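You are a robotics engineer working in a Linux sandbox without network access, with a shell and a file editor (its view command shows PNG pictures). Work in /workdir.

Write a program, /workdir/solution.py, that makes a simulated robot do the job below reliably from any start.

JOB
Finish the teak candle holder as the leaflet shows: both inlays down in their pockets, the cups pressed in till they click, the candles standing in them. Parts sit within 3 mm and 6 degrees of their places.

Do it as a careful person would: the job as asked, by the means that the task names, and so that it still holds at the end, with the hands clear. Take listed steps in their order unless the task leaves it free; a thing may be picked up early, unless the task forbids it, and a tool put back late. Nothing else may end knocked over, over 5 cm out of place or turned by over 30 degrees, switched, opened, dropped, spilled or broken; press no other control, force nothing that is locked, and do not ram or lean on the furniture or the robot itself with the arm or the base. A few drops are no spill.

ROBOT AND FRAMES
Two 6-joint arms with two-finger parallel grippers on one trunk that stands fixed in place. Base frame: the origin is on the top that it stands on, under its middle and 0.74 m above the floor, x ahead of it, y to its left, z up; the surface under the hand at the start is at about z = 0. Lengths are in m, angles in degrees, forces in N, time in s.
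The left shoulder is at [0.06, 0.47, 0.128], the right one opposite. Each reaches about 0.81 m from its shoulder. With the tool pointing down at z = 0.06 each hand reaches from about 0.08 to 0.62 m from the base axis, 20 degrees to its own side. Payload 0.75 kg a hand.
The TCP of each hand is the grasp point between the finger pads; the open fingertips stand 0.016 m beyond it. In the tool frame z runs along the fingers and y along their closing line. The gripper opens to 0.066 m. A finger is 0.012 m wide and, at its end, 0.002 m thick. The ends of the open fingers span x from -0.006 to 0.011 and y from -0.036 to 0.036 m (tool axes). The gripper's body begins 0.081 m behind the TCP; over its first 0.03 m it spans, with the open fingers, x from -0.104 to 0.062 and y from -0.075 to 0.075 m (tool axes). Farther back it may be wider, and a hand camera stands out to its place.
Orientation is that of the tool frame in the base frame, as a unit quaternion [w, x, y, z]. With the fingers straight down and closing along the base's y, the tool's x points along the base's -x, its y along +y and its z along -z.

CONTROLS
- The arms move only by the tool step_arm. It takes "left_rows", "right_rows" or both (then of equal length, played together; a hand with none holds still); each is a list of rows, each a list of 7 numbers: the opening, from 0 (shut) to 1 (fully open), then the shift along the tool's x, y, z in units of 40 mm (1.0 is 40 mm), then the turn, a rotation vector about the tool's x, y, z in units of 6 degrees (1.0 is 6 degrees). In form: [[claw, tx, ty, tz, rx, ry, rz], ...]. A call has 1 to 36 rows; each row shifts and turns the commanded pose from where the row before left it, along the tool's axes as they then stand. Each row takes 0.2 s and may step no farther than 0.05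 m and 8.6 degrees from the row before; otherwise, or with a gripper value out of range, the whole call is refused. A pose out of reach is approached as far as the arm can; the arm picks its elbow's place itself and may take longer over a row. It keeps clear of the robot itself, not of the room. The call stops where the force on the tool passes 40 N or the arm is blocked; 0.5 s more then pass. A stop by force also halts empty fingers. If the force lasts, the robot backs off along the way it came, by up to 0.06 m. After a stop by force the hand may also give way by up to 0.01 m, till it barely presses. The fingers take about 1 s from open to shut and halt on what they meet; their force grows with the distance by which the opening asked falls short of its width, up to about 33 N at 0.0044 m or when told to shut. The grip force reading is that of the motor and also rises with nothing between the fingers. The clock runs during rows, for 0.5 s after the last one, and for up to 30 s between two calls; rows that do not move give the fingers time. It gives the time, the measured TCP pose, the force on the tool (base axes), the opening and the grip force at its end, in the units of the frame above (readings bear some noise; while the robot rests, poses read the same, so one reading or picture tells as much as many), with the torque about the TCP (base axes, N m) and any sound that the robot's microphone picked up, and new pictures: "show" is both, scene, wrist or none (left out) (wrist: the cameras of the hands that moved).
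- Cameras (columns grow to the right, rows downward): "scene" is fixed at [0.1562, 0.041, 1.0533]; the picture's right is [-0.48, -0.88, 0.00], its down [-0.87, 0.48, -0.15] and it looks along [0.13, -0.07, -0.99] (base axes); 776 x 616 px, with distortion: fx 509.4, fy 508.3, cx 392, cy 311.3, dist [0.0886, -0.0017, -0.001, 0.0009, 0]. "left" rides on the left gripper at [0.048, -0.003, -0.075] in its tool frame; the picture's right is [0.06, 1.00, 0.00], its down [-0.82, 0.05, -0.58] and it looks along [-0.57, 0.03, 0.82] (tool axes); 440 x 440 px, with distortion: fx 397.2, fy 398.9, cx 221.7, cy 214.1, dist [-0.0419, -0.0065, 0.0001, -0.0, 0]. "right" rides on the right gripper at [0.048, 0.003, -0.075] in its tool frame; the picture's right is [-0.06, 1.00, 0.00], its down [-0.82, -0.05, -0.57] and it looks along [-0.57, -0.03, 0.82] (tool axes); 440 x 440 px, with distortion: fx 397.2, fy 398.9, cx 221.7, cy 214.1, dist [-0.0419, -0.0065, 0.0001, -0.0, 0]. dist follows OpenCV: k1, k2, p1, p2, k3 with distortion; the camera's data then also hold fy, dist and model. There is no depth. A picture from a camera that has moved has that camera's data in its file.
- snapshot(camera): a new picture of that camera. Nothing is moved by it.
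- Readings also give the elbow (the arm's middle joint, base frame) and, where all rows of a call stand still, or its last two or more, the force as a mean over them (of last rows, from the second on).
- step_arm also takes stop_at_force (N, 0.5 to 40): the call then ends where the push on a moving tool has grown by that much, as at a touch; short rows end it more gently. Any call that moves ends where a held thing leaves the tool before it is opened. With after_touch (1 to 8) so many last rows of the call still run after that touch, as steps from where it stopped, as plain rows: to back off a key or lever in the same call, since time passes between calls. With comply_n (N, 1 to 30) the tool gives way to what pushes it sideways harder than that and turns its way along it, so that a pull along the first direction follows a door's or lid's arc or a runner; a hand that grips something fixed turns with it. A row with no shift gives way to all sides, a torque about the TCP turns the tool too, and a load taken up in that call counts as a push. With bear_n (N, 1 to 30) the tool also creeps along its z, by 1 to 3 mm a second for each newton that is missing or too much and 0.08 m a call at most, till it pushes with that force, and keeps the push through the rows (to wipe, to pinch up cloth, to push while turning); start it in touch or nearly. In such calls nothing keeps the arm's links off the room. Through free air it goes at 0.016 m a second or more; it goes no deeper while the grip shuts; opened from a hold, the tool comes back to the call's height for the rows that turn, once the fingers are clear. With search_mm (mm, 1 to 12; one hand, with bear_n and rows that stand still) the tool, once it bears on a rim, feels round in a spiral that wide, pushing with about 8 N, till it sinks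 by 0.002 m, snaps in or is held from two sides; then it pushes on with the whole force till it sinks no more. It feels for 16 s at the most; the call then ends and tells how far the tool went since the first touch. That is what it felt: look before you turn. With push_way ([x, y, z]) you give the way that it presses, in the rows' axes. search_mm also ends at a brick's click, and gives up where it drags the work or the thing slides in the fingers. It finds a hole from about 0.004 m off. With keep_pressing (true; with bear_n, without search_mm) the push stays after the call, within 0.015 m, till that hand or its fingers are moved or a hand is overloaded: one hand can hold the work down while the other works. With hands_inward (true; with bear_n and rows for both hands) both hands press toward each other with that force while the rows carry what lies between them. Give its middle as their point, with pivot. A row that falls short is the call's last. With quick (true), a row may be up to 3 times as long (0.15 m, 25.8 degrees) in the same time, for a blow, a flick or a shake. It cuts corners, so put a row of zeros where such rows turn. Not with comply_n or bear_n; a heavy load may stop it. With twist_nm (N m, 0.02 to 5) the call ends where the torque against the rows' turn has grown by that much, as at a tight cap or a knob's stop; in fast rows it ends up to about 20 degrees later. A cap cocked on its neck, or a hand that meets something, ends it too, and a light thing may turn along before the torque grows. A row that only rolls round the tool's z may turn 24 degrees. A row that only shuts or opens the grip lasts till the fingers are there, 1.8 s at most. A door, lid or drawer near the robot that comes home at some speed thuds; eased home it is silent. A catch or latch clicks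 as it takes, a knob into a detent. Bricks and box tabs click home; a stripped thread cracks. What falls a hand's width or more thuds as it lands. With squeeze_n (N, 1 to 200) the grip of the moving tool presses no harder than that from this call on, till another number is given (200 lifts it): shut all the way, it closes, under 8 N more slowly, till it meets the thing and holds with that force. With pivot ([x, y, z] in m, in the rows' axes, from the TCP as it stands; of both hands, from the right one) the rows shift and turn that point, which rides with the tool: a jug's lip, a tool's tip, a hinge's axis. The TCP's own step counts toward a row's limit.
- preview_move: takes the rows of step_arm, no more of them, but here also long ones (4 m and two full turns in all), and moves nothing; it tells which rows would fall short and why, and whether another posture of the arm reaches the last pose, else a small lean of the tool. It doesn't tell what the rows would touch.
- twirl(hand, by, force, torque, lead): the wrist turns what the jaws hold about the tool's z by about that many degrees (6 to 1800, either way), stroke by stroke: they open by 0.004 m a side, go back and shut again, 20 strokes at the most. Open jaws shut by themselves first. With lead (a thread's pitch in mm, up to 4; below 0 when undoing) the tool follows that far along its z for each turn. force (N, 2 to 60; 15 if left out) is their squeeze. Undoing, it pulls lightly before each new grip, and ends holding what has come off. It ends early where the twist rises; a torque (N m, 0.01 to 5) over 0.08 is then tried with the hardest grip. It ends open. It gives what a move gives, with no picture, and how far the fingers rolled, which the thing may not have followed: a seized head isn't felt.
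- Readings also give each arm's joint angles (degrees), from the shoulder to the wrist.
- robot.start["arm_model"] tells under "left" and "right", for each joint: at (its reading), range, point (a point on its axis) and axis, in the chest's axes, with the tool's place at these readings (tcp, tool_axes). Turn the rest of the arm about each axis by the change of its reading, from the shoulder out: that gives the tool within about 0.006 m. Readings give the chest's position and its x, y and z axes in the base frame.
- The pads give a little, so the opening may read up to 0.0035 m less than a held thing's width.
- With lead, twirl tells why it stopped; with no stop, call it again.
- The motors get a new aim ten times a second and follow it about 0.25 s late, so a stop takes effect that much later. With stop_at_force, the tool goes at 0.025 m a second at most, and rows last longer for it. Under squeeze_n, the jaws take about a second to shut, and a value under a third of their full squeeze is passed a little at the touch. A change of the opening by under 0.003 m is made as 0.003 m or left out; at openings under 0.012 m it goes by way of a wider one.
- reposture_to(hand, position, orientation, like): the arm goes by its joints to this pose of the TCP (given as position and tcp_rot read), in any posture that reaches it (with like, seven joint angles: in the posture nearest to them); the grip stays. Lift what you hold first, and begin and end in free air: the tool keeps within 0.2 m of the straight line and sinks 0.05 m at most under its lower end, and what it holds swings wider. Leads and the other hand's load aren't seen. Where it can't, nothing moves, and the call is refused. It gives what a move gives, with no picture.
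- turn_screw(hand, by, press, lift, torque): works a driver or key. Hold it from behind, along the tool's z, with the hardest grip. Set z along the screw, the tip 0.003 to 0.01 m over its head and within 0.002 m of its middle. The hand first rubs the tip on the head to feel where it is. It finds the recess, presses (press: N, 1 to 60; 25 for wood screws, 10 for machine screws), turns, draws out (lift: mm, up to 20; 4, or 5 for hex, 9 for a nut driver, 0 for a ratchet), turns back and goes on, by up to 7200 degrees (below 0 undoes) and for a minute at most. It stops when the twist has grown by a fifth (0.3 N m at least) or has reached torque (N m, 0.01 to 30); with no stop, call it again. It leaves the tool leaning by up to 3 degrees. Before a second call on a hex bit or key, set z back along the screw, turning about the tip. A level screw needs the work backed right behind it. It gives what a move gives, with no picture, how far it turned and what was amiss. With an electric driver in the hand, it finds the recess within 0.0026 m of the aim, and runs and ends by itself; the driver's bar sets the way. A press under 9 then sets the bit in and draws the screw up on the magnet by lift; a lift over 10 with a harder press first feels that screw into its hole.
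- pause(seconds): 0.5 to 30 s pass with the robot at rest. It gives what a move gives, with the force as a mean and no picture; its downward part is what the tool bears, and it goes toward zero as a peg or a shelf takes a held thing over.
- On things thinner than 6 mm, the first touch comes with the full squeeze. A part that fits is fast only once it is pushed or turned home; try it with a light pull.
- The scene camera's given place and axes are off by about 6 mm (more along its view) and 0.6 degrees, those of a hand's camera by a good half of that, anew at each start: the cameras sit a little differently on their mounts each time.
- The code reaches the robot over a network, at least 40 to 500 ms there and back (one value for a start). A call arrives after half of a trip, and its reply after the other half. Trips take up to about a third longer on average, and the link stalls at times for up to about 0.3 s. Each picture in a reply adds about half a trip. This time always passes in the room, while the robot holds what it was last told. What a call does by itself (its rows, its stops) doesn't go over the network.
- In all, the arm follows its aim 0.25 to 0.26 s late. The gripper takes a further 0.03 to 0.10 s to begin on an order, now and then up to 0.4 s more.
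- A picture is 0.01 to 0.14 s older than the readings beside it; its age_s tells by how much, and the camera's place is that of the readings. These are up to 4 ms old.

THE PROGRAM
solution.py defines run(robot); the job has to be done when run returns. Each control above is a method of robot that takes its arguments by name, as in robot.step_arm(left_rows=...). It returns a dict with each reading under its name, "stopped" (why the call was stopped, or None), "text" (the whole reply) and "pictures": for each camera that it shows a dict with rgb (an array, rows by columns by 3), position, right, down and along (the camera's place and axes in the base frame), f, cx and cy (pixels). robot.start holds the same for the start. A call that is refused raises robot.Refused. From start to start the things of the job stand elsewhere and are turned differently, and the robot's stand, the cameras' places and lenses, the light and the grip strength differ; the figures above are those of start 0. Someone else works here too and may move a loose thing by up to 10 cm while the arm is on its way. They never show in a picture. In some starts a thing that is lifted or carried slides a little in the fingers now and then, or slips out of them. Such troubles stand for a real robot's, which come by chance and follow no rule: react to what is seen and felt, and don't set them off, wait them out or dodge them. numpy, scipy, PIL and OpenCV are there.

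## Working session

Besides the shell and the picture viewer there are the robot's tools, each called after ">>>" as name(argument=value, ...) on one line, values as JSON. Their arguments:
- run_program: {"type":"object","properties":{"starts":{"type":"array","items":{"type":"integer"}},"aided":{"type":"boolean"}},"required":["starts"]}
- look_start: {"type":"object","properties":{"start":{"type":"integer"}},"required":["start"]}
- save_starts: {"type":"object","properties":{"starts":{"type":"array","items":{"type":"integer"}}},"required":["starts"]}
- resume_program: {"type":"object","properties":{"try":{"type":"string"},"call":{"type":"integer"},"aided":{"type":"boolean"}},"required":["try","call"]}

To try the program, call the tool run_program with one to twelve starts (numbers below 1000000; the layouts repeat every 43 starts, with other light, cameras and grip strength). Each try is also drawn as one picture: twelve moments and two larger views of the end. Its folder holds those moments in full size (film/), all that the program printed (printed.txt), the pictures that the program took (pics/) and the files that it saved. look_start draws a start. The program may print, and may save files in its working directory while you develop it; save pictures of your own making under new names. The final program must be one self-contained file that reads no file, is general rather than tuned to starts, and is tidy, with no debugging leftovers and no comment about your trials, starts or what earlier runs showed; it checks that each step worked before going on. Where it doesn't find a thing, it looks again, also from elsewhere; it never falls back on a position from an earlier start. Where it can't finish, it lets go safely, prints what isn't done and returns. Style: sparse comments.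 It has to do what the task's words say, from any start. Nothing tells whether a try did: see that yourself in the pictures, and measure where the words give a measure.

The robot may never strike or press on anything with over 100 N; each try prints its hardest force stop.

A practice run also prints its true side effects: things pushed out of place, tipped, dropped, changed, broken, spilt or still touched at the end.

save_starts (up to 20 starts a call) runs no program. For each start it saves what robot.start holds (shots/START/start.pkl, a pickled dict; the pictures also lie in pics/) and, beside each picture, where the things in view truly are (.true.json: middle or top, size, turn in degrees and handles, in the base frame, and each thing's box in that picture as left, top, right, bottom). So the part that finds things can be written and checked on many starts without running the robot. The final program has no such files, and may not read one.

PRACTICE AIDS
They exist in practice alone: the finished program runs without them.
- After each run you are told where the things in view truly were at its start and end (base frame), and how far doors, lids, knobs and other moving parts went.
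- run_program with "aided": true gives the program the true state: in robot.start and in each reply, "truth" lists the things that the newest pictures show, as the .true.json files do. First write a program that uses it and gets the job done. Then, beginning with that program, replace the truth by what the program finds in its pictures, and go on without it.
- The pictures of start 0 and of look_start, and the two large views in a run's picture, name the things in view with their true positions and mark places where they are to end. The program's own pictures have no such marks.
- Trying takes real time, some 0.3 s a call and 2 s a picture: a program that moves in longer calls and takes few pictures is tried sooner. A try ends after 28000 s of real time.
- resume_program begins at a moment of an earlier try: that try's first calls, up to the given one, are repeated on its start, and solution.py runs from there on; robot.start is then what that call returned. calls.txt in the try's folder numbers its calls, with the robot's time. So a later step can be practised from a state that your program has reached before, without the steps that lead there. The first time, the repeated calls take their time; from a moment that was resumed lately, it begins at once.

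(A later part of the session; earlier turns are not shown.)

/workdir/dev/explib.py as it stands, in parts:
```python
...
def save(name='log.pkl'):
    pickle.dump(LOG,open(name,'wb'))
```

>>> run_program(starts=[0], aided=true)

```text
start 0: the program ran to its end; ended at 55 s after 29 calls; force stops 0; side effects: none; picture: runs/005_start0/film.png
truly, at the start (base frame, m): teak slab middle [0.333, -0.075, 0.054], turned -88.0 degrees; butterfly inlay middle [0.391, 0.223, 0.021], turned -140.0 degrees; butterfly inlay middle [0.234, 0.199, 0.021], turned 41.0 degrees; short candle middle [0.362, -0.344, 0.064], turned -88.0 degrees; middling candle middle [0.364, -0.409, 0.079], turned -88.0 degrees; tall candle middle [0.36, -0.279, 0.094], turned -88.0 degrees; brass candle cup middle [0.442, -0.003, 0.028], turned -58.0 degrees; brass candle cup middle [0.194, 0.03, 0.028], turned -95.0 degrees; brass candle cup middle [0.355, 0.296, 0.028], turned 46.0 degrees; candle work board middle [0.353, -0.074, 0.017], turned -88.0 degrees; candle holder leaflet middle [0.661, -0.09, 0.133], turned -92.0 degrees
truly, at the end (base frame, m): teak slab middle [0.333, -0.075, 0.054], turned -88.0 degrees; butterfly inlay middle [0.391, 0.223, 0.021], turned -140.0 degrees; butterfly inlay middle [0.234, 0.199, 0.021], turned 41.0 degrees; short candle middle [0.362, -0.344, 0.064], turned -88.0 degrees; middling candle middle [0.364, -0.409, 0.079], turned -88.0 degrees; tall candle middle [0.36, -0.279, 0.094], turned -88.0 degrees; brass candle cup middle [0.442, -0.003, 0.028], turned -58.0 degrees; brass candle cup middle [0.194, 0.03, 0.028], turned -95.0 degrees; brass candle cup middle [0.355, 0.296, 0.028], turned 46.0 degrees; candle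 work board middle [0.353, -0.074, 0.017], turned -88.0 degrees; candle holder leaflet middle [0.661, -0.09, 0.133], turned -92.0 degrees
] F [0.0, -0.4, 3.3] op 0.0661 None
left  t 53.0 cmd [300. 100. 200.] err mm [ -0.6   0.7 -10.3] deg [ 0.9   0.73 -0.09] F [0.4, 0.1, -3.7] op 0.0661 None
left  t 55.0 cmd [333.  20. 160.] err mm [2.5 0.6 4. ] deg [-0.06 -0.02  0.39] F [-1.2, 1.7, 1.4] op 0.0661 None
taken dict_keys(['stopped', 'text', 'taken', 'truth', 'pictures'])
{'stopped': None, 'text': "left hand would fall short: row 1 (row 1: the arm would meet the robot's body; short by 0.05 m and 0.0 degrees; no clear posture reaches the last pose from here; it does with the tool turned by [-13.0, 22.0, -16.0] degrees about the base axes)", 'left hand would fall short': "row 1 (row 1: the arm would meet the robot's body; short by 0.05 m and 0.0 degrees; no clear posture reaches the last pose from here; it does with the tool turned by [-13.0, 22.0, -16.0] degrees about the base axes)", 'truth': [{'name': 'teak slab', 'centre': [0.333, -0.075, 0.054], 'size': [0.27, 0.09, 0.09], 'yaw': -88.0, 'tilt': 0, 'foot_top_z': [0.009, 0.099]}, {'name': 'butterfly inlay', 'centre': [0.391, 0.223, 0.021], 'size': [0.024, 0.048, 0.024], 'yaw': -140.0, 'tilt': 0, 'foot_top_z': [0.009, 0.033]}, {'name': 'butterfly inlay', 'centre': [0.234, 0.199, 0.021], 'size': [0.024, 0.048, 0.024], 'yaw': 41.0, 'tilt': 0, 'foot_top_z': [0.009, 0.033]}, {'name': 'short candle', 'centre': [0.362, -0.344, 0.064], 'size': [0.022, 0.022, 0.11], 'yaw': -88.0, 'tilt': 0, 'foot_top_z': [0.009, 0.119]}, {'name': 'middling candle', 'centre': [0.364, -0.409, 0.079], 'size': [0.022, 0.022, 0.14], 'yaw': -88.0, 'tilt': 0, 'foot_top_z': [0.009, 0.149]}, {'name': 'tall candle', 'centre': [0.36, -0.279, 0.094], 'size': [0.022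, 0.022, 0.17], 'yaw': -88.0, 'tilt': 0, 'foot_top_z': [0.009, 0.179]}, {'name': 'brass candle cup', 'centre': [0.442, -0.003, 0.028], 'size': [0.036, 0.034, 0.037], 'yaw': -58.0, 'tilt': 0, 'foot_top_z': [0.009, 0.046]}, {'name': 'brass candle cup', 'centre': [0.194, 0.03, 0.028], 'size': [0.036, 0.034, 0.037], 'yaw': -95.0, 'tilt': 0, 'foot_top_z': [0.009, 0.046]}, {'name': 'brass candle cup', 'centre': [0.355, 0.296, 0.028], 'size': [0.036, 0.034, 0.037], 'yaw': 46.0, 'tilt': 0, 'foot_top_z': [0.009, 0.046]}, {'name': 'candle work board', 'centre': [0.353, -0.074, 0.017], 'size': [0.82, 0.34, 0.033], 'yaw': -88.0, 'tilt': 0, 'foot_top_z': [0.0, 0.033]}, {'name': 'candle holder leaflet', 'centre': [0.661, -0.09, 0.133], 'size': [0.42, 0.193, 0.265], 'yaw': -92.0, 'tilt': 0, 'foot_top_z': [0.0, 0.265]}], 'pictures': {}}
```

```bash
cd /workdir; ls runs/005_start0 runs/005_start0/pics | head -30; cut -c1-330 runs/005_start0/printed.txt | grep -v "^{"; head -5 runs/005_start0/calls.txt | cut -c1-300
```

```text
runs/005_start0:
calls.txt
film
film.png
log.pkl
pics
printed.txt
solution.py

runs/005_start0/pics:
000_left.json
000_left.png
000_right.json
000_right.png
000_scene.json
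000_scene.png
004_left.json
004_left.png
006_right.json
006_right.png
007_right.json
007_right.png
008_right.json
008_right.png
009_right.json
009_right.png
011_right.json
011_right.png
012_right.json
012_right.png
/workdir/runs/005_start0 ['.link', 'solution.py', 'printed.txt', 'pics']
right still t 1.2 cmd [ 315.7 -158.   257.3] err mm [0.3 0.  0.1] deg [-0.11 -0.11  0.  ] F [2.3, 1.1, 1.4] op 0.0661 None
t: 1.2
left_position: [0.2711, 0.1009, 0.283]
left_tcp_rot: [-0.005, 0.002, 1.0, 0.01]
left_ft_force: [-2.3, 3.4, -3.9]
left_mean force: [-2.25, 4.04, -3.45]
left_moment: [-0.13, -0.02, -0.02]
left_opening: 0.0661
left_finger_force: 0.2
left_joint angles: [60.2, 16.4, 0.0, 57.3, 0.0, 107.6, 60.0]
left_elbow: [0.1299, 0.3471, 0.399]
right_position: [0.316, -0.158, 0.2574]
right_tcp_rot: [-0.005, -0.003, 1.0, -0.007]
right_ft_force: [2.3, 1.1, 1.4]
right_mean force: [-1.46, -1.31, -0.8]
right_moment: [-0.06, 0.11, 0.01]
right_opening: 0.0661
right_finger_force: 0.0
right_joint angles: [50.6, 9.9, 0.0, 71.7, 0.0, 99.4, 50.3]
right_elbow: [0.13, -0.3849, 0.413]
right joints allow a turn about the tool's z of: [120.0, -220.0]
chest position: [-0.0001, -0.0001, 0.1281]
chest axes: [[1.0, 0.0, 0.0], [0.0, 1.0, 0.0], [0.0, 0.0, 1.0]]
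dict_keys(['stopped', 'text', 't', 'left_position', 'left_tcp_rot', 'left_ft_force', 'left_mean force', 'left_moment', 'left_opening', 'left_finger_force', 'left_joint angles', 'left_elbow', 'right_position', 'right_tcp_rot', 'right_ft_force', 'right_mean force', 'right_moment', 'right_opening', 'right_finger_force', 'right_join
right still t 2.5 cmd [ 315.7 -158.   257.3] err mm [0.3 0.  0. ] deg [-0.11 -0.11  0.  ] F [1.0, 1.5, 1.8] op 0.0661 None
right still t 3.8 cmd [ 315.7 -158.   257.3] err mm [ 0.3 -0.1  0. ] deg [-0.11 -0.11  0.  ] F [2.0, 0.4, 0.7] op 0.0661 None
left  t 6.0 cmd [300. 250. 200.] err mm [ 0.7 -3.3 -0.6] deg [0.23 0.34 0.  ] F [5.0, -6.0, 2.4] op 0.0661 None
t: 6.0
left_position: [0.3007, 0.2467, 0.1994]
left_tcp_rot: [-0.003, 0.0, 1.0, 0.002]
left_ft_force: [5.0, -6.0, 2.4]
left_mean force: [4.98, -5.5, 1.74]
left_moment: [0.16, 0.04, 0.05]
left_opening: 0.0661
left_finger_force: 0.3
left_joint angles: [42.8, -5.3, 0.0, 101.7, 0.1, 84.0, 42.7]
left_elbow: [0.0831, 0.4492, 0.432]
right_position: [0.316, -0.1581, 0.2572]
right_tcp_rot: [-0.005, -0.003, 1.0, -0.007]
right_ft_force: [1.6, 0.1, 1.8]
right_mean force: [0.95, 1.27, 0.99]
right_moment: [-0.04, 0.11, 0.04]
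right_opening: 0.0661
right_finger_force: 0.0
right_joint angles: [50.6, 9.9, 0.0, 71.8, 0.0, 99.4, 50.3]
right_elbow: [0.13, -0.3849, 0.413]
left joints allow a turn about the tool's z of: [210.0, -130.0]
chest position: [-0.0001, -0.0001, 0.1281]
chest axes: [[1.0, 0.0, 0.0], [0.0, 1.0, 0.0], [0.0, 0.0, 1.0]]
right  t 7.8 cmd [ 340. -100.  250.] err mm [-1.2 -1.4  0.1] deg [-0.23  0.    0.11] F [-6.0, -11.1, -4.8] op 0.0661 None
right  t 9.3 cmd [340. -75. 250.] err mm [-2.1  0.8  1. ] deg [-0.19 -0.36  0.48] F [-10.8, -11.1, -7.0] op 0.0661 None
right  t 10.9 cmd [ 340. -100.  200.] err mm [ 2.8  0.5 -6.7] deg [-0.69  0.92 -0.57] F [8.0, 10.9, 2.8] op 0.0661 None
right  t 12.4 cmd [ 340. -100.  160.] err mm [ 2.3 -0.3 -5. ] deg [-0.57  0.57 -0.57] F [6.4, 8.7, 1.5] op 0.0661 None
right  t 13.9 cmd [ 333. -125.  140.] err mm [-1.4  3.1 -6.7] deg [-0.57  0.46  0.  ] F [6.9, 9.5, 1.2] op 0.0661 None
right  t 16.6 cmd [ 333. -125.  140.] err mm [-1.2  1.1 -5.3] deg [-0.69  0.46 -0.23] F [3.7, 5.3, 0.7] op 0.0661 None
right  t 19.4 cmd [ 333. -125.  140.] err mm [-1.  1. -5.] deg [-0.49  0.49  0.16] F [2.7, 3.4, -1.6] op 0.0661 None
right  t 20.9 cmd [ 333. -125.  200.] err mm [-1.7  0.1 -9.1] deg [-1.05  0.89  0.08] F [0.0, -0.9, -4.3] op 0.0661 None
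right  t 23.2 cmd [333. -75. 200.] err mm [ 1.8  0.4 -4.7] deg [-0.73  0.15  0.01] F [5.5, 8.1, 1.3] op 0.0661 None
right  t 24.9 cmd [333. -25. 160.] err mm [ 2.6 -1.3  5.1] deg [ 0.1 -0.2 -0.1] F [0.9, 0.6, 3.3] op 0.0661 None
right  t 26.7 cmd [333.  20. 160.] err mm [ 1.  -0.2  5.1] deg [ 0.18 -0.09 -0.09] F [-0.5, -0.4, 3.2] op 0.0661 None
right  t 30.4 cmd [ 300. -100.  260.] err mm [-2.6 -0.6  1.1] deg [-0.11 -0.11  0.57] F [-6.7, -8.6, -5.5] op 0.0661 None
right  t 32.9 cmd [ 300. -300.  260.] err mm [0.3 1.4 0.2] deg [0.23 0.23 0.11] F [4.6, 5.6, 1.4] op 0.0661 None
right  t 34.9 cmd [ 250. -340.  200.] err mm [0.7 0.6 0.7] deg [ 0.27  0.08 -0.19] F [4.3, 2.7, 2.8] op 0.0661 None
right  t 37.0 cmd [ 220. -340.  150.] err mm [0.9 1.  2.8] deg [ 0.7  -0.28 -0.2 ] F [3.6, 1.3, 2.7] op 0.0661 None
left  t 38.9 cmd [355. 296. 120.] err mm [ 0.6 -2.6  3.7] deg [-0.69 -0.34  0.  ] F [-0.2, -0.5, 2.7] op 0.0661 None
left  t 40.4 cmd [355. 296.  70.] err mm [ 3.1 -4.5  3.1] deg [-0.69 -0.34  0.  ] F [-0.1, -1.9, 3.2] op 0.0661 None
left  t 43.1 cmd [355. 296.  70.] err mm [-0.8 -4.3 -1.1] deg [-0.31  0.34  0.14] F [4.4, -5.4, -2.0] op 0.0661 None
left  t 45.4 cmd [330. 296.  60.] err mm [ 1.5 -3.1  4.7] deg [-1.38 -0.31  0.24] F [1.8, 0.1, 2.9] op 0.0661 None
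left  t 48.9 cmd [390. 223. 100.] err mm [-3.1 -1.8  0.1] deg [-0.36  0.04  0.1 ] F [-7.2, 3.8, -0.9] op 0.0661 None
left  t 50.5 cmd [390. 223.  60.] err mm [ 0.8 -4.7  3.8] deg [-0.91 -0.59  0.1 ] F [0.0, -0.4, 3.3] op 0.0661 None
left  t 53.0 cmd [300. 100. 200.] err mm [ -0.6   0.7 -10.3] deg [ 0.9   0.73 -0.09] F [0.4, 0.1, -3.7] op 0.0661 None
left  t 55.0 cmd [333.  20. 160.] err mm [2.5 0.6 4. ] deg [-0.06 -0.02  0.39] F [-1.2, 1.7, 1.4] op 0.0661 None
taken dict_keys(['stopped', 'text', 'taken', 'truth', 'pictures'])
1 1.2 s step_arm
2 2.5 s step_arm
3 3.8 s step_arm
4 6.0 s step_arm
5 7.8 s step_arm
```

```bash
cd /workdir; cat > dev/sheet.py <<'E'
import sys,glob,os
from PIL import Image, ImageDraw
def sheet(files,out,cols=5,size=400,gain=1.5,rot=True):
    rows=(len(files)+cols-1)//cols
    W=Image.new('RGB',(cols*size,rows*size))
    for n,f in enumerate(files):
        im=Image.open(f).convert('RGB')
        if rot and 'scene' not in f: im=im.rotate(180)
        im=im.resize((size,size*im.size[1]//im.size[0]),Image.LANCZOS).point(lambda v:min(255,v*gain))
        ImageDraw.Draw(im).text((3,3),os.path.basename(f)[:-4],fill=(255,255,0))
        W.paste(im,((n%cols)*size,(n//cols)*size))
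    W.save(out)
if __name__=='__main__':
    import argparse
    a=argparse.ArgumentParser(); a.add_argument('files',nargs='+'); a.add_argument('-c',type=int,default=5); a.add_argument('-s',type=int,default=360); a.add_argument('-g',type=float,default=1.5); a.add_argument('-o',default='/workdir/pics/sheet.png'); a.add_argument('-n',action='store_true')
    a=a.parse_args(); sheet(a.files,a.o,a.c,a.s,a.g,not a.n)
E
python3 dev/sheet.py $(ls runs/005_start0/pics/*_{left,right}.png | sort | tail -n +3) -c 6 -s 330
```

```text
(no output)
```

View /workdir/pics/sheet.png

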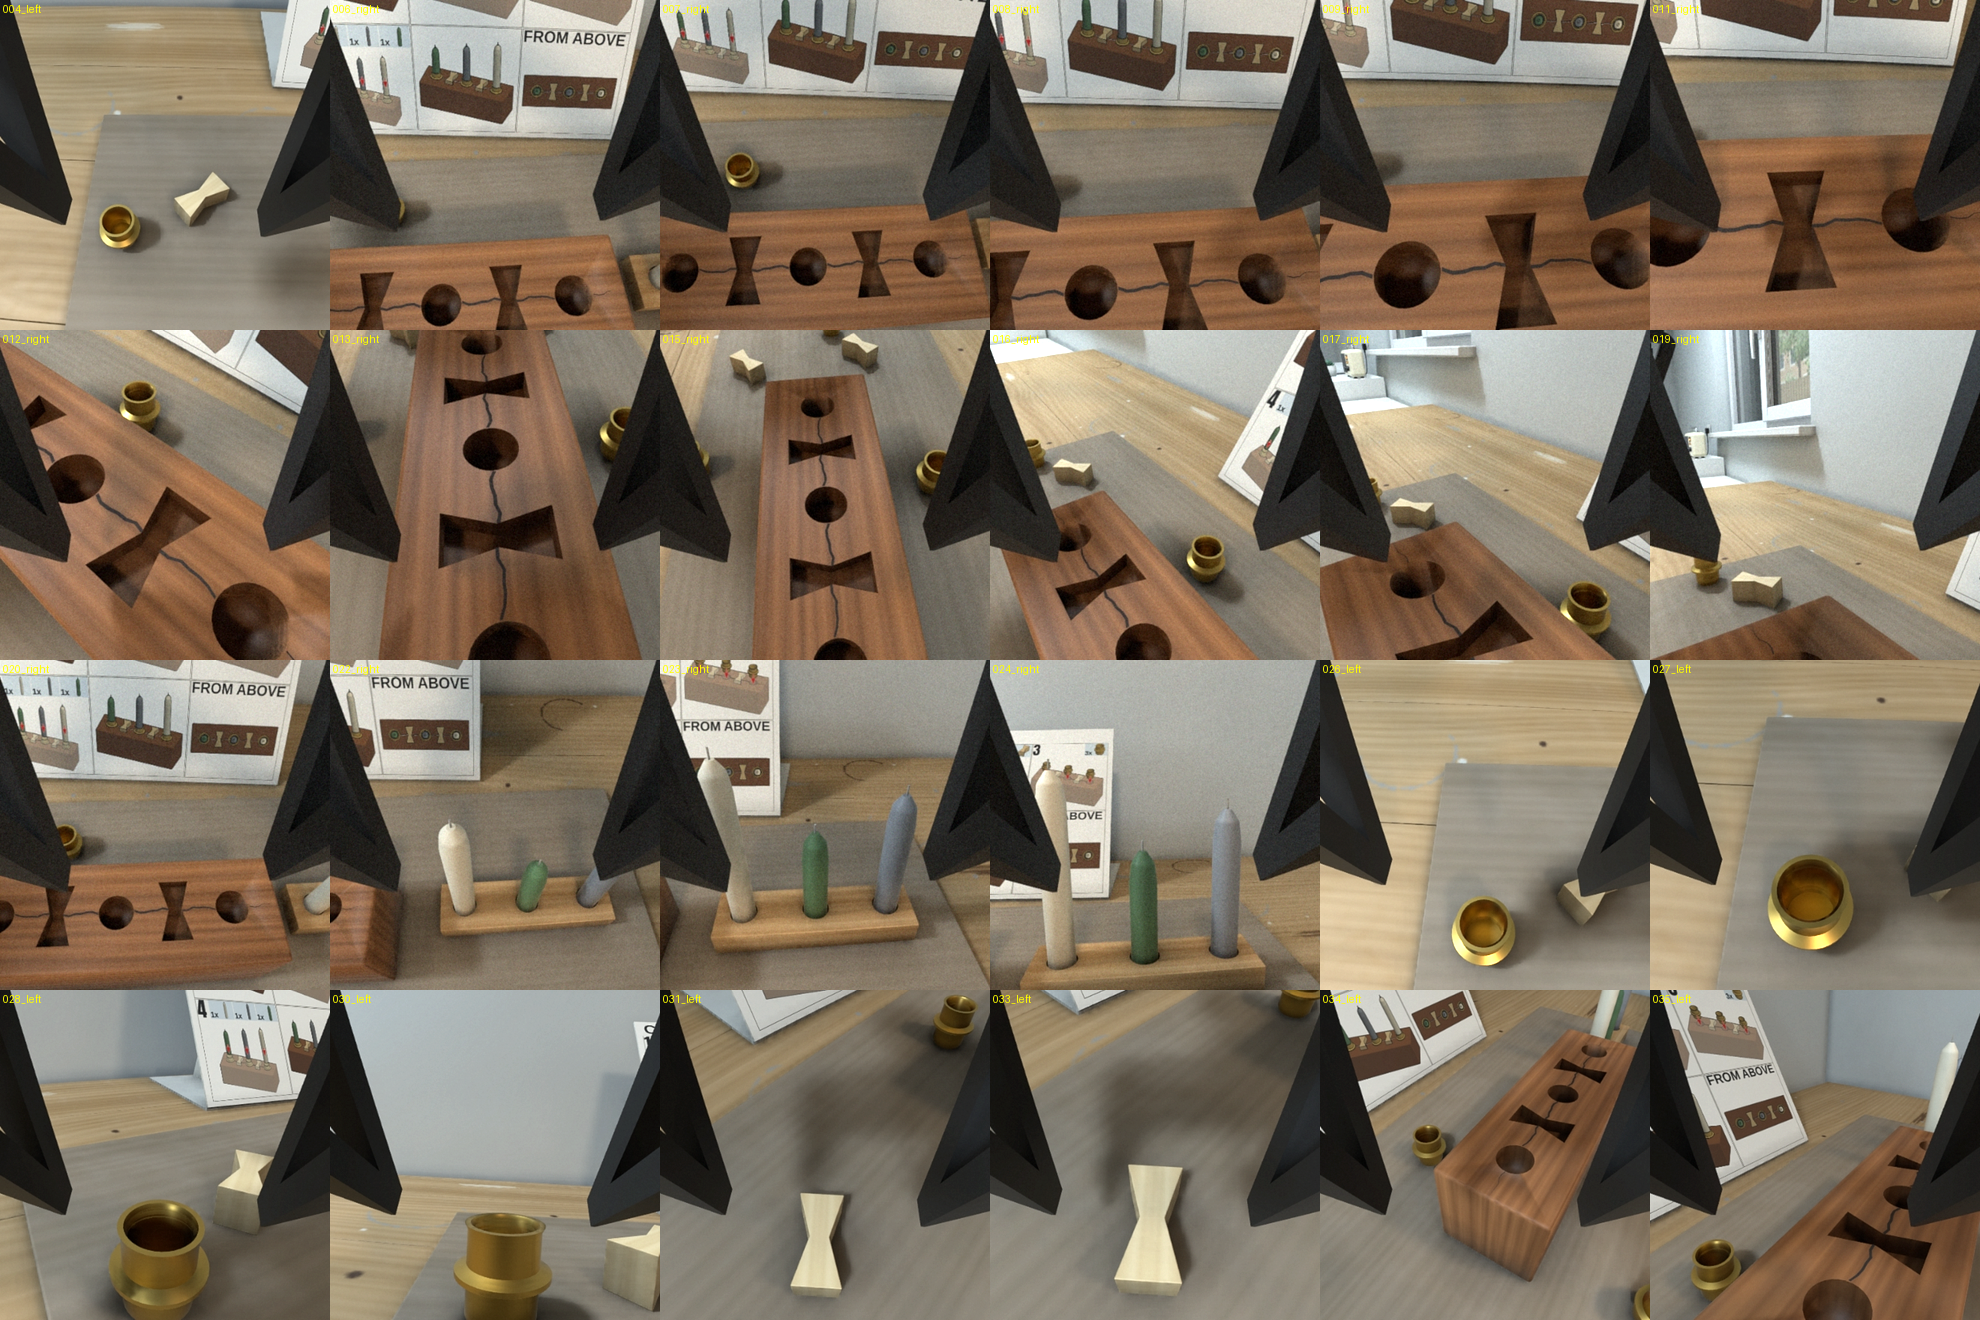

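```bash
cd /workdir; cat > dev/zoom.py <<'E'
import sys,cv2,numpy as np
def zoom(f,x0,y0,x1,y1,k,gain=1.5,grid=True):
    im=cv2.imread(f) if isinstance(f,str) else f
    c=cv2.resize(im[y0:y1,x0:x1],None,fx=k,fy=k,interpolation=cv2.INTER_CUBIC)
    c=np.clip(c*float(gain),0,255).astype(np.uint8)
    if grid:
        for x in range((x0+19)//20*20,x1,20):
            X=int((x-x0+.5)*k); cv2.line(c,(X,0),(X,8),(0,255,255)); cv2.putText(c,str(x),(X-12,20),0,.35,(0,255,255))
        for y in range((y0+19)//20*20,y1,20):
            Y=int((y-y0+.5)*k); cv2.line(c,(0,Y),(8,Y),(0,255,255)); cv2.putText(c,str(y),(10,Y+4),0,.35,(0,255,255))
    return c
def tile(ims,out='/workdir/pics/z.png',cols=None):
    cols=cols or len(ims)
    h=max(i.shape[0] for i in ims); w=max(i.shape[1] for i in ims)
    W=np.zeros((h*((len(ims)+cols-1)//cols),w*cols,3),np.uint8)
    for n,i in enumerate(ims): W[n//cols*h:n//cols*h+i.shape[0],n%cols*w:n%cols*w+i.shape[1]]=i
    cv2.imwrite(out,W)
E
python3 - <<'E'
import sys; sys.path.insert(0,'dev')
from zoom import *
P='runs/005_start0/pics/'
tile([zoom(P+'030_left.png',130,0,300,170,3.6),zoom(P+'028_left.png',140,0,310,170,3.6),zoom(P+'027_left.png',140,40,310,210,3.6),zoom(P+'033_left.png',130,30,320,220,3.2),zoom(P+'011_right.png',150,40,340,230,3.2,2.5),zoom(P+'013_right.png',120,110,310,320,2.9,2.5)],cols=3)
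E
```

```text
(no output)
```

View /workdir/pics/z.png

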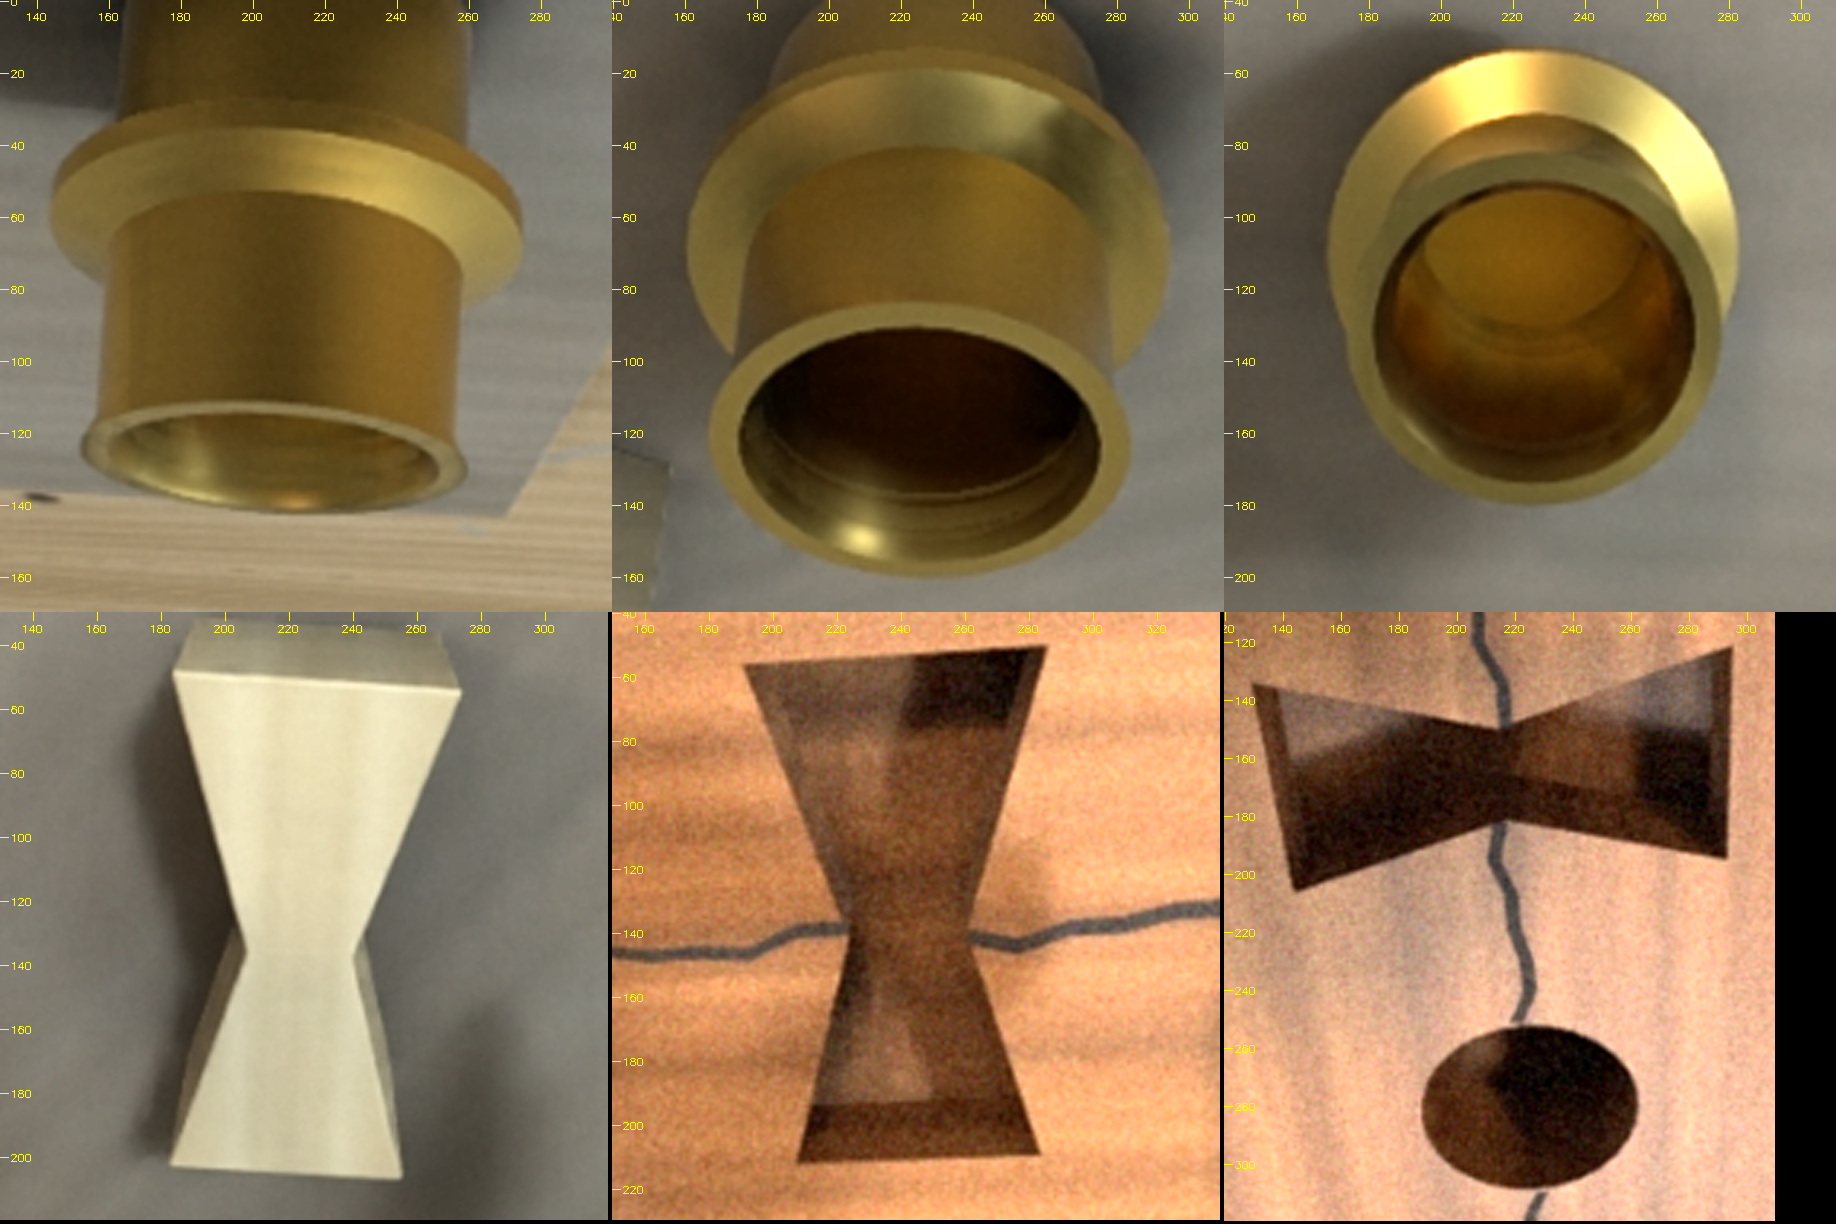

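```bash
cd /workdir; cat > dev/v0.py <<'E'
import numpy as np, cv2, pickle
from scipy.spatial.transform import Rotation as Rot
from scipy.optimize import least_squares
def T(R=None,p=(0,0,0)):
    M=np.eye(4); 
    if R is not None: M[:3,:3]=R
    M[:3,3]=p; return M
def rz(d): return Rot.from_euler('z',d,degrees=True).as_matrix()
def expm(v): return T(Rot.from_rotvec(v[3:]).as_matrix(),v[:3])
def app(M,X): return X@M[:3,:3].T+M[:3,3]
inv=np.linalg.inv
def quatR(q): return Rot.from_quat([q[1],q[2],q[3],q[0]]).as_matrix()
class Cam:
    def __init__(s,p):
        s.rgb=p['rgb']; s.f=np.array([p['f'],p.get('fy',p['f'])]); s.c=np.array([p['cx'],p['cy']]); s.d=np.array(p.get('dist',[0]*5),float)
        R=np.array([p['right'],p['down'],p['along']],float).T
        u,_,vt=np.linalg.svd(R); s.T=T(u@vt,p['position'])
        s.h,s.w=s.rgb.shape[:2]
    def proj(s,X):
        z=np.maximum(X[...,2],1e-3); x=X[...,0]/z; y=X[...,1]/z
        r2=np.minimum(x*x+y*y,2); k1,k2,p1,p2,k3=s.d
        g=1+r2*(k1+r2*(k2+r2*k3))
        return np.stack([x*g+2*p1*x*y+p2*(r2+2*x*x),y*g+p1*(r2+2*y*y)+2*p2*x*y],-1)*s.f+s.c
    def ray(s,uv):
        K=np.array([[s.f[0],0,s.c[0]],[0,s.f[1],s.c[1]],[0,0,1]])
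        n=cv2.undistortPoints(np.asarray(uv,float).reshape(-1,1,2),K,s.d).reshape(-1,2)
        return np.c_[n,np.ones(len(n))]
def samp(img,uv):
    uv=uv.astype(np.float32)
    sh=uv.shape[:-1]
    o=cv2.remap(img,uv.reshape(sh[0],-1,2),None,cv2.INTER_LINEAR,borderMode=cv2.BORDER_REPLICATE)
    return o.reshape(sh+img.shape[2:])
def poly(pts,n):
    pts=np.array(pts,float); X=[];N=[]
    for i in range(len(pts)):
        a,b=pts[i],pts[(i+1)%len(pts)]
        k=n[i] if hasattr(n,'__len__') else n
        t=np.linspace(.08,.92,k)[:,None]
        X.append(a+(b-a)*t); N.append(np.repeat([(b-a)/np.linalg.norm(b-a)],k,0))
    return np.vstack(X),np.vstack(N)
def circ(c,r,n):
    a=np.linspace(0,2*np.pi,n,endpoint=False)
    return np.c_[c[0]+r*np.cos(a),c[1]+r*np.sin(a),np.full(n,c[2])],np.c_[-np.sin(a),np.cos(a),0*a]
def slab_model(g):
    r,hx,px,L,W,w,ex,ey=g
    P=[circ((x,0,0),r,40) for x in (-hx,0,hx)]
    for x in (-px,px): P.append(poly([(x-W,-L,0),(x+W,-L,0),(x+w,0,0),(x+W,L,0),(x-W,L,0),(x-w,0,0)],10))
    n=sum(len(p[0]) for p in P)
    P.append(poly([(-ex,-ey,0),(ex,-ey,0),(ex,ey,0),(-ex,ey,0)],[50,16,50,16]))
    X=np.vstack([p[0] for p in P]); Tn=np.vstack([p[1] for p in P])
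    return X,Tn,np.arange(len(X))>=n
E
cat > dev/meas1.py <<'E'
import sys; sys.path.insert(0,'dev')
from v0 import *; from zoom import *
L=pickle.load(open('runs/005_start0/log.pkl','rb'))
g=np.array([.0135,.095,.05,.0255,.0135,.0055,.135,.045])
S=T(rz(-88),(0.333,-0.075,0.099))
ims=[]
for i,e in enumerate(L):
    r=e['reply']
    if not e['side'] or e['side'] not in r['pictures']: continue
    c=Cam(r['pictures'][e['side']])
    X,Tn,_=slab_model(g)
    uv=c.proj(app(inv(c.T)@S,X))
    im=np.clip(c.rgb[...,::-1]*1.6,0,255).astype(np.uint8).copy()
    for u in uv: 
        if abs(u).max()<1000: cv2.circle(im,tuple(int(round(v)) for v in u),1,(0,255,0),-1)
    cv2.putText(im,str(i),(5,20),0,.7,(0,255,255))
    if i in (5,6,7,9,10,11,12,13,14,16,26,27): ims.append(im)
tile(ims,cols=4)
E
python3 dev/meas1.py
```

```text
(no output)
```

View /workdir/pics/z.png

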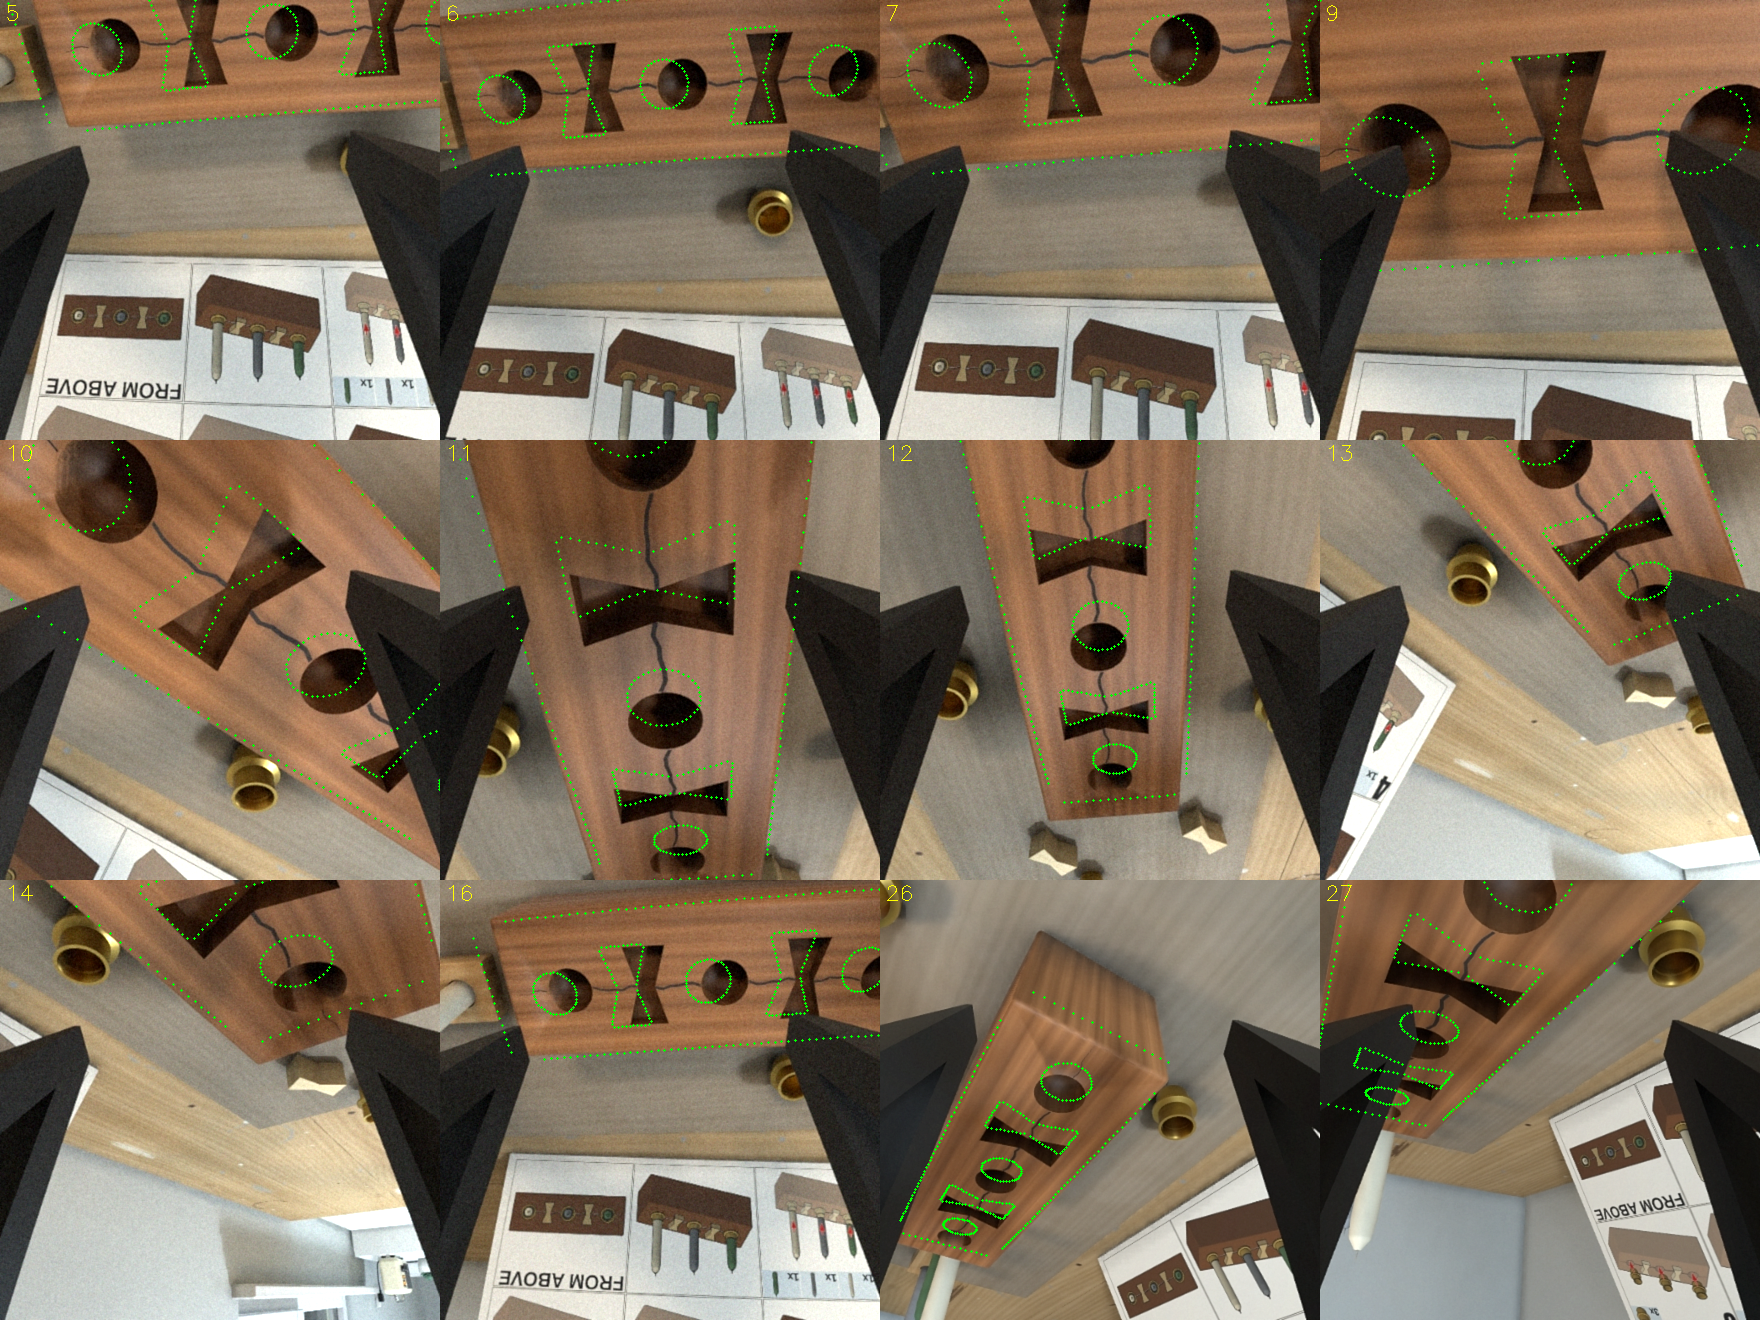

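```bash
cd /workdir; cat > dev/meas2.py <<'E'
import sys; sys.path.insert(0,'dev')
from v0 import *; from zoom import *
np.set_printoptions(precision=2,suppress=True,linewidth=160)
L=pickle.load(open('runs/005_start0/log.pkl','rb'))
g=np.array([.0135,.095,.0475,.0255,.0135,.0055,.135,.045])
S=T(rz(-88),(0.333,-0.075,0.099))
def find(c,M,X,Tn,outer,rng,F,G,mask):
    uv=c.proj(app(M,X)); t=c.proj(app(M,X+1e-4*Tn))-uv
    t/=np.linalg.norm(t,axis=1)[:,None]
    nn=np.cross(Tn,[0,0,1.]); o=c.proj(app(M,X+1e-4*nn))-uv
    n=np.c_[t[:,1],-t[:,0]]; n*=np.sign((n*o).sum(1))[:,None]
    s=np.arange(-rng-1,rng+1.01,.5)
    P=uv[:,None]+n[:,None]*s[None,:,None]
    pr=np.where(outer[:,None],-samp(G,P),samp(F,P))
    d=pr[:,2:]-pr[:,:-2]; s=s[1:-1]
    k=np.clip(d.argmax(1),1,len(s)-2); i=np.arange(len(X))
    a,b,e=d[i,k-1],d[i,k],d[i,k+1]
    off=s[k]+.5*np.clip(.5*(a-e)/(a-2*b+e-1e-9),-1,1)
    ok=(uv>4).all(1)&(uv<435).all(1)&(samp(mask,P).max(1)<.1)&(b>np.where(outer,.02,3))&(app(M,X)[:,2]>.02)
    return uv+n*off[:,None],n,ok
views=[]
for i,e in enumerate(L):
    r=e['reply']
    if i not in (5,6,7,8,9,10,11,12,13,16,26,27): continue
    c=Cam(r['pictures'][e['side']])
    im=cv2.GaussianBlur(c.rgb.astype(np.float32),(0,0),.8)
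    F=im[...,0]; G=(im[...,0]-im[...,2])/(im[...,0]+im[...,2]+10)
    mask=np.zeros((440,440),np.float32)
    cv2.fillPoly(mask,[np.array([(0,185),(85,138),(100,180),(20,440),(0,440)]),np.array([(440,180),(348,122),(338,165),(430,440),(440,440)])],1)
    X,Tn,outer=slab_model(g)
    best=None
    Fb=cv2.GaussianBlur(F,(0,0),1.5); nn=np.cross(Tn,[0,0,1.])
    for dx in np.arange(-.02,.02,.001):
        for dy in np.arange(-.012,.012,.001):
            M=inv(c.T)@S@T(None,(dx,dy,0))
            u=c.proj(app(M,np.stack([X+.0015*nn,X-.0015*nn],1)[~outer])); v=samp(Fb,u)
            ok=(u>0).all((1,2))&(u<439).all((1,2))&(samp(mask,u).max(1)<.1)
            sc=((v[:,0]-v[:,1])*ok).sum()
            if best is None or sc>best[0]: best=(sc,M)
    M=best[1]
    for rng in (10,8,6,4,3,3):
        q,n,ok=find(c,M,X,Tn,outer,rng,F,G,mask); ok&=~outer
        f=lambda v:((c.proj(app(M@expm(v),X))-q)*n).sum(1)[ok]
        v=least_squares(f,np.zeros(6),loss='cauchy',f_scale=rng/4,x_scale=.01).x
        M=M@expm(v)
    views.append([i,c,M,F,G,mask])
for it in range(3):
    X,Tn,outer=slab_model(g)
    obs=[find(c,M,X,Tn,outer,3,F,G,mask) for i,c,M,F,G,mask in views]
    def f(z):
        gg=g+np.r_[z[0],0,z[1:7]]; X,_,_=slab_model(gg)
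        return np.concatenate([((v[1].proj(app(v[2]@expm(z[7+6*k:13+6*k]),X))-q)*n).sum(1)[ok] for k,(v,(q,n,ok)) in enumerate(zip(views,obs))])
    s=least_squares(f,np.zeros(7+6*len(views)),loss='cauchy',f_scale=.5,x_scale=.01); z=s.x
    g=g+np.r_[z[0],0,z[1:7]]
    for k,v in enumerate(views): v[2]=v[2]@expm(z[7+6*k:13+6*k])
    print(g*1000,np.median(abs(s.fun)))
ims=[]
for i,c,M,*_ in views:
    Tc=S@inv(M)
    e=L[i]; r=e['reply']; sd=e['side']
    Tt=T(quatR(r[sd+'_tcp_rot']),r[sd+'_position']); Tt2=Tc@inv(c.T)@Tt
    print(i,'cam',(Tc[:3,3]-c.T[:3,3])*1000,'rot',np.degrees(Rot.from_matrix(Tc[:3,:3]@c.T[:3,:3].T).as_rotvec()),'tcp',(Tt2[:3,3]-Tt[:3,3])*1000,r[sd+'_joint angles'])
    X,Tn,_=slab_model(g); uv=c.proj(app(M,X))
    im=np.clip(c.rgb[...,::-1]*1.6,0,255).astype(np.uint8).copy()
    for u in uv: 
        if abs(u).max()<1000: im[np.clip(int(round(u[1])),0,439),np.clip(int(round(u[0])),0,439)]=(0,255,0)
    ims.append(im)
pickle.dump([(v[0],v[2]) for v in views],open('dev/views0.pkl','wb'))
# rectified
out=[]
for i,c,M,*_ in views:
    if i in (6,12,16,7):
        xs,ys=np.meshgrid(np.arange(-.145,.145,.0002),np.arange(.05,-.05,-.0002))
        out.append(np.clip(samp(c.rgb[...,::-1].astype(np.float32),c.proj(app(M,np.dstack([xs,ys,0*xs]))))*2,0,255).astype(np.uint8)[100:400])
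tile(out,cols=1)
E
python3 dev/meas2.py
```

```text
[ 13.9   95.    47.52  24.39  12.4    5.3  133.59  44.03] 0.18636239926939852
[ 13.93  95.    47.52  24.37  12.4    5.3  133.5   44.01] 0.18352459622301187
[ 13.93  95.    47.52  24.37  12.4    5.3  133.54  44.02] 0.1827190708776159
5 cam [ 4.33 -3.43 -0.87] rot [-1.86  1.15  1.21] tcp [ 2.89 -4.86 -1.72] [52.9, 22.6, 0.0, 54.3, -0.1, 103.2, 52.7]
6 cam [ 4.56 -4.   -1.11] rot [-1.71  1.2   1.47] tcp [ 2.93 -5.58 -1.72] [51.9, 36.9, 0.0, 30.5, 8.4, 118.6, 55.1]
7 cam [ 2.89 -3.33 -1.33] rot [-1.87  0.73  1.27] tcp [ 2.03 -4.79 -1.77] [52.5, 22.6, 0.0, 65.3, 0.3, 93.2, 53.1]
8 cam [ 2.49 -3.24 -1.91] rot [-1.93  0.28  1.29] tcp [ 2.22 -4.73 -1.99] [52.5, 22.4, 0.0, 72.9, 0.2, 85.5, 53.1]
9 cam [ 2.9  -3.08 -1.9 ] rot [-2.02  0.3   1.23] tcp [ 2.6  -4.73 -1.99] [52.0, 18.3, 0.0, 83.5, 0.1, 79.1, 52.0]
10 cam [ 2.7  -3.54 -0.35] rot [-2.04  0.41  1.14] tcp [ 1.57 -5.54 -1.67] [51.9, 17.9, 0.0, 83.8, -0.1, 79.1, 7.1]
11 cam [ 4.71 -4.21 -0.13] rot [-2.02  1.17  1.3 ] tcp [ 2.1  -6.85 -1.79] [51.8, 17.9, 0.0, 83.8, 0.0, 79.1, -38.4]
12 cam [ 4.44 -4.86 -1.08] rot [-1.63  1.24  1.3 ] tcp [ 1.73 -7.01 -2.41] [51.8, 16.8, 0.0, 74.7, 0.0, 89.9, -38.4]
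13 cam [ 3.55 -4.47 -3.4 ] rot [-1.81  0.34  1.24] tcp [ 1.95 -5.41 -5.47] [54.5, 11.3, 0.0, 83.9, 1.8, 65.6, -6.0]
16 cam [ 2.33 -3.43 -2.11] rot [-1.97  0.46  1.21] tcp [ 1.78 -4.98 -2.41] [57.3, 17.2, 0.0, 60.5, -0.1, 102.3, 56.7]
26 cam [0.99 3.94 2.14] rot [1.46 0.69 0.19] tcp [0.33 5.78 0.5 ] [56.7, 10.0, 0.0, 85.0, 0.7, 76.3, -3.4]
27 cam [ 0.58  4.71 -1.55] rot [ 1.45 -0.27  0.21] tcp [ 1.03  5.94 -3.05] [58.2, 14.9, 0.0, 87.8, 0.9, 47.4, -1.9]
```

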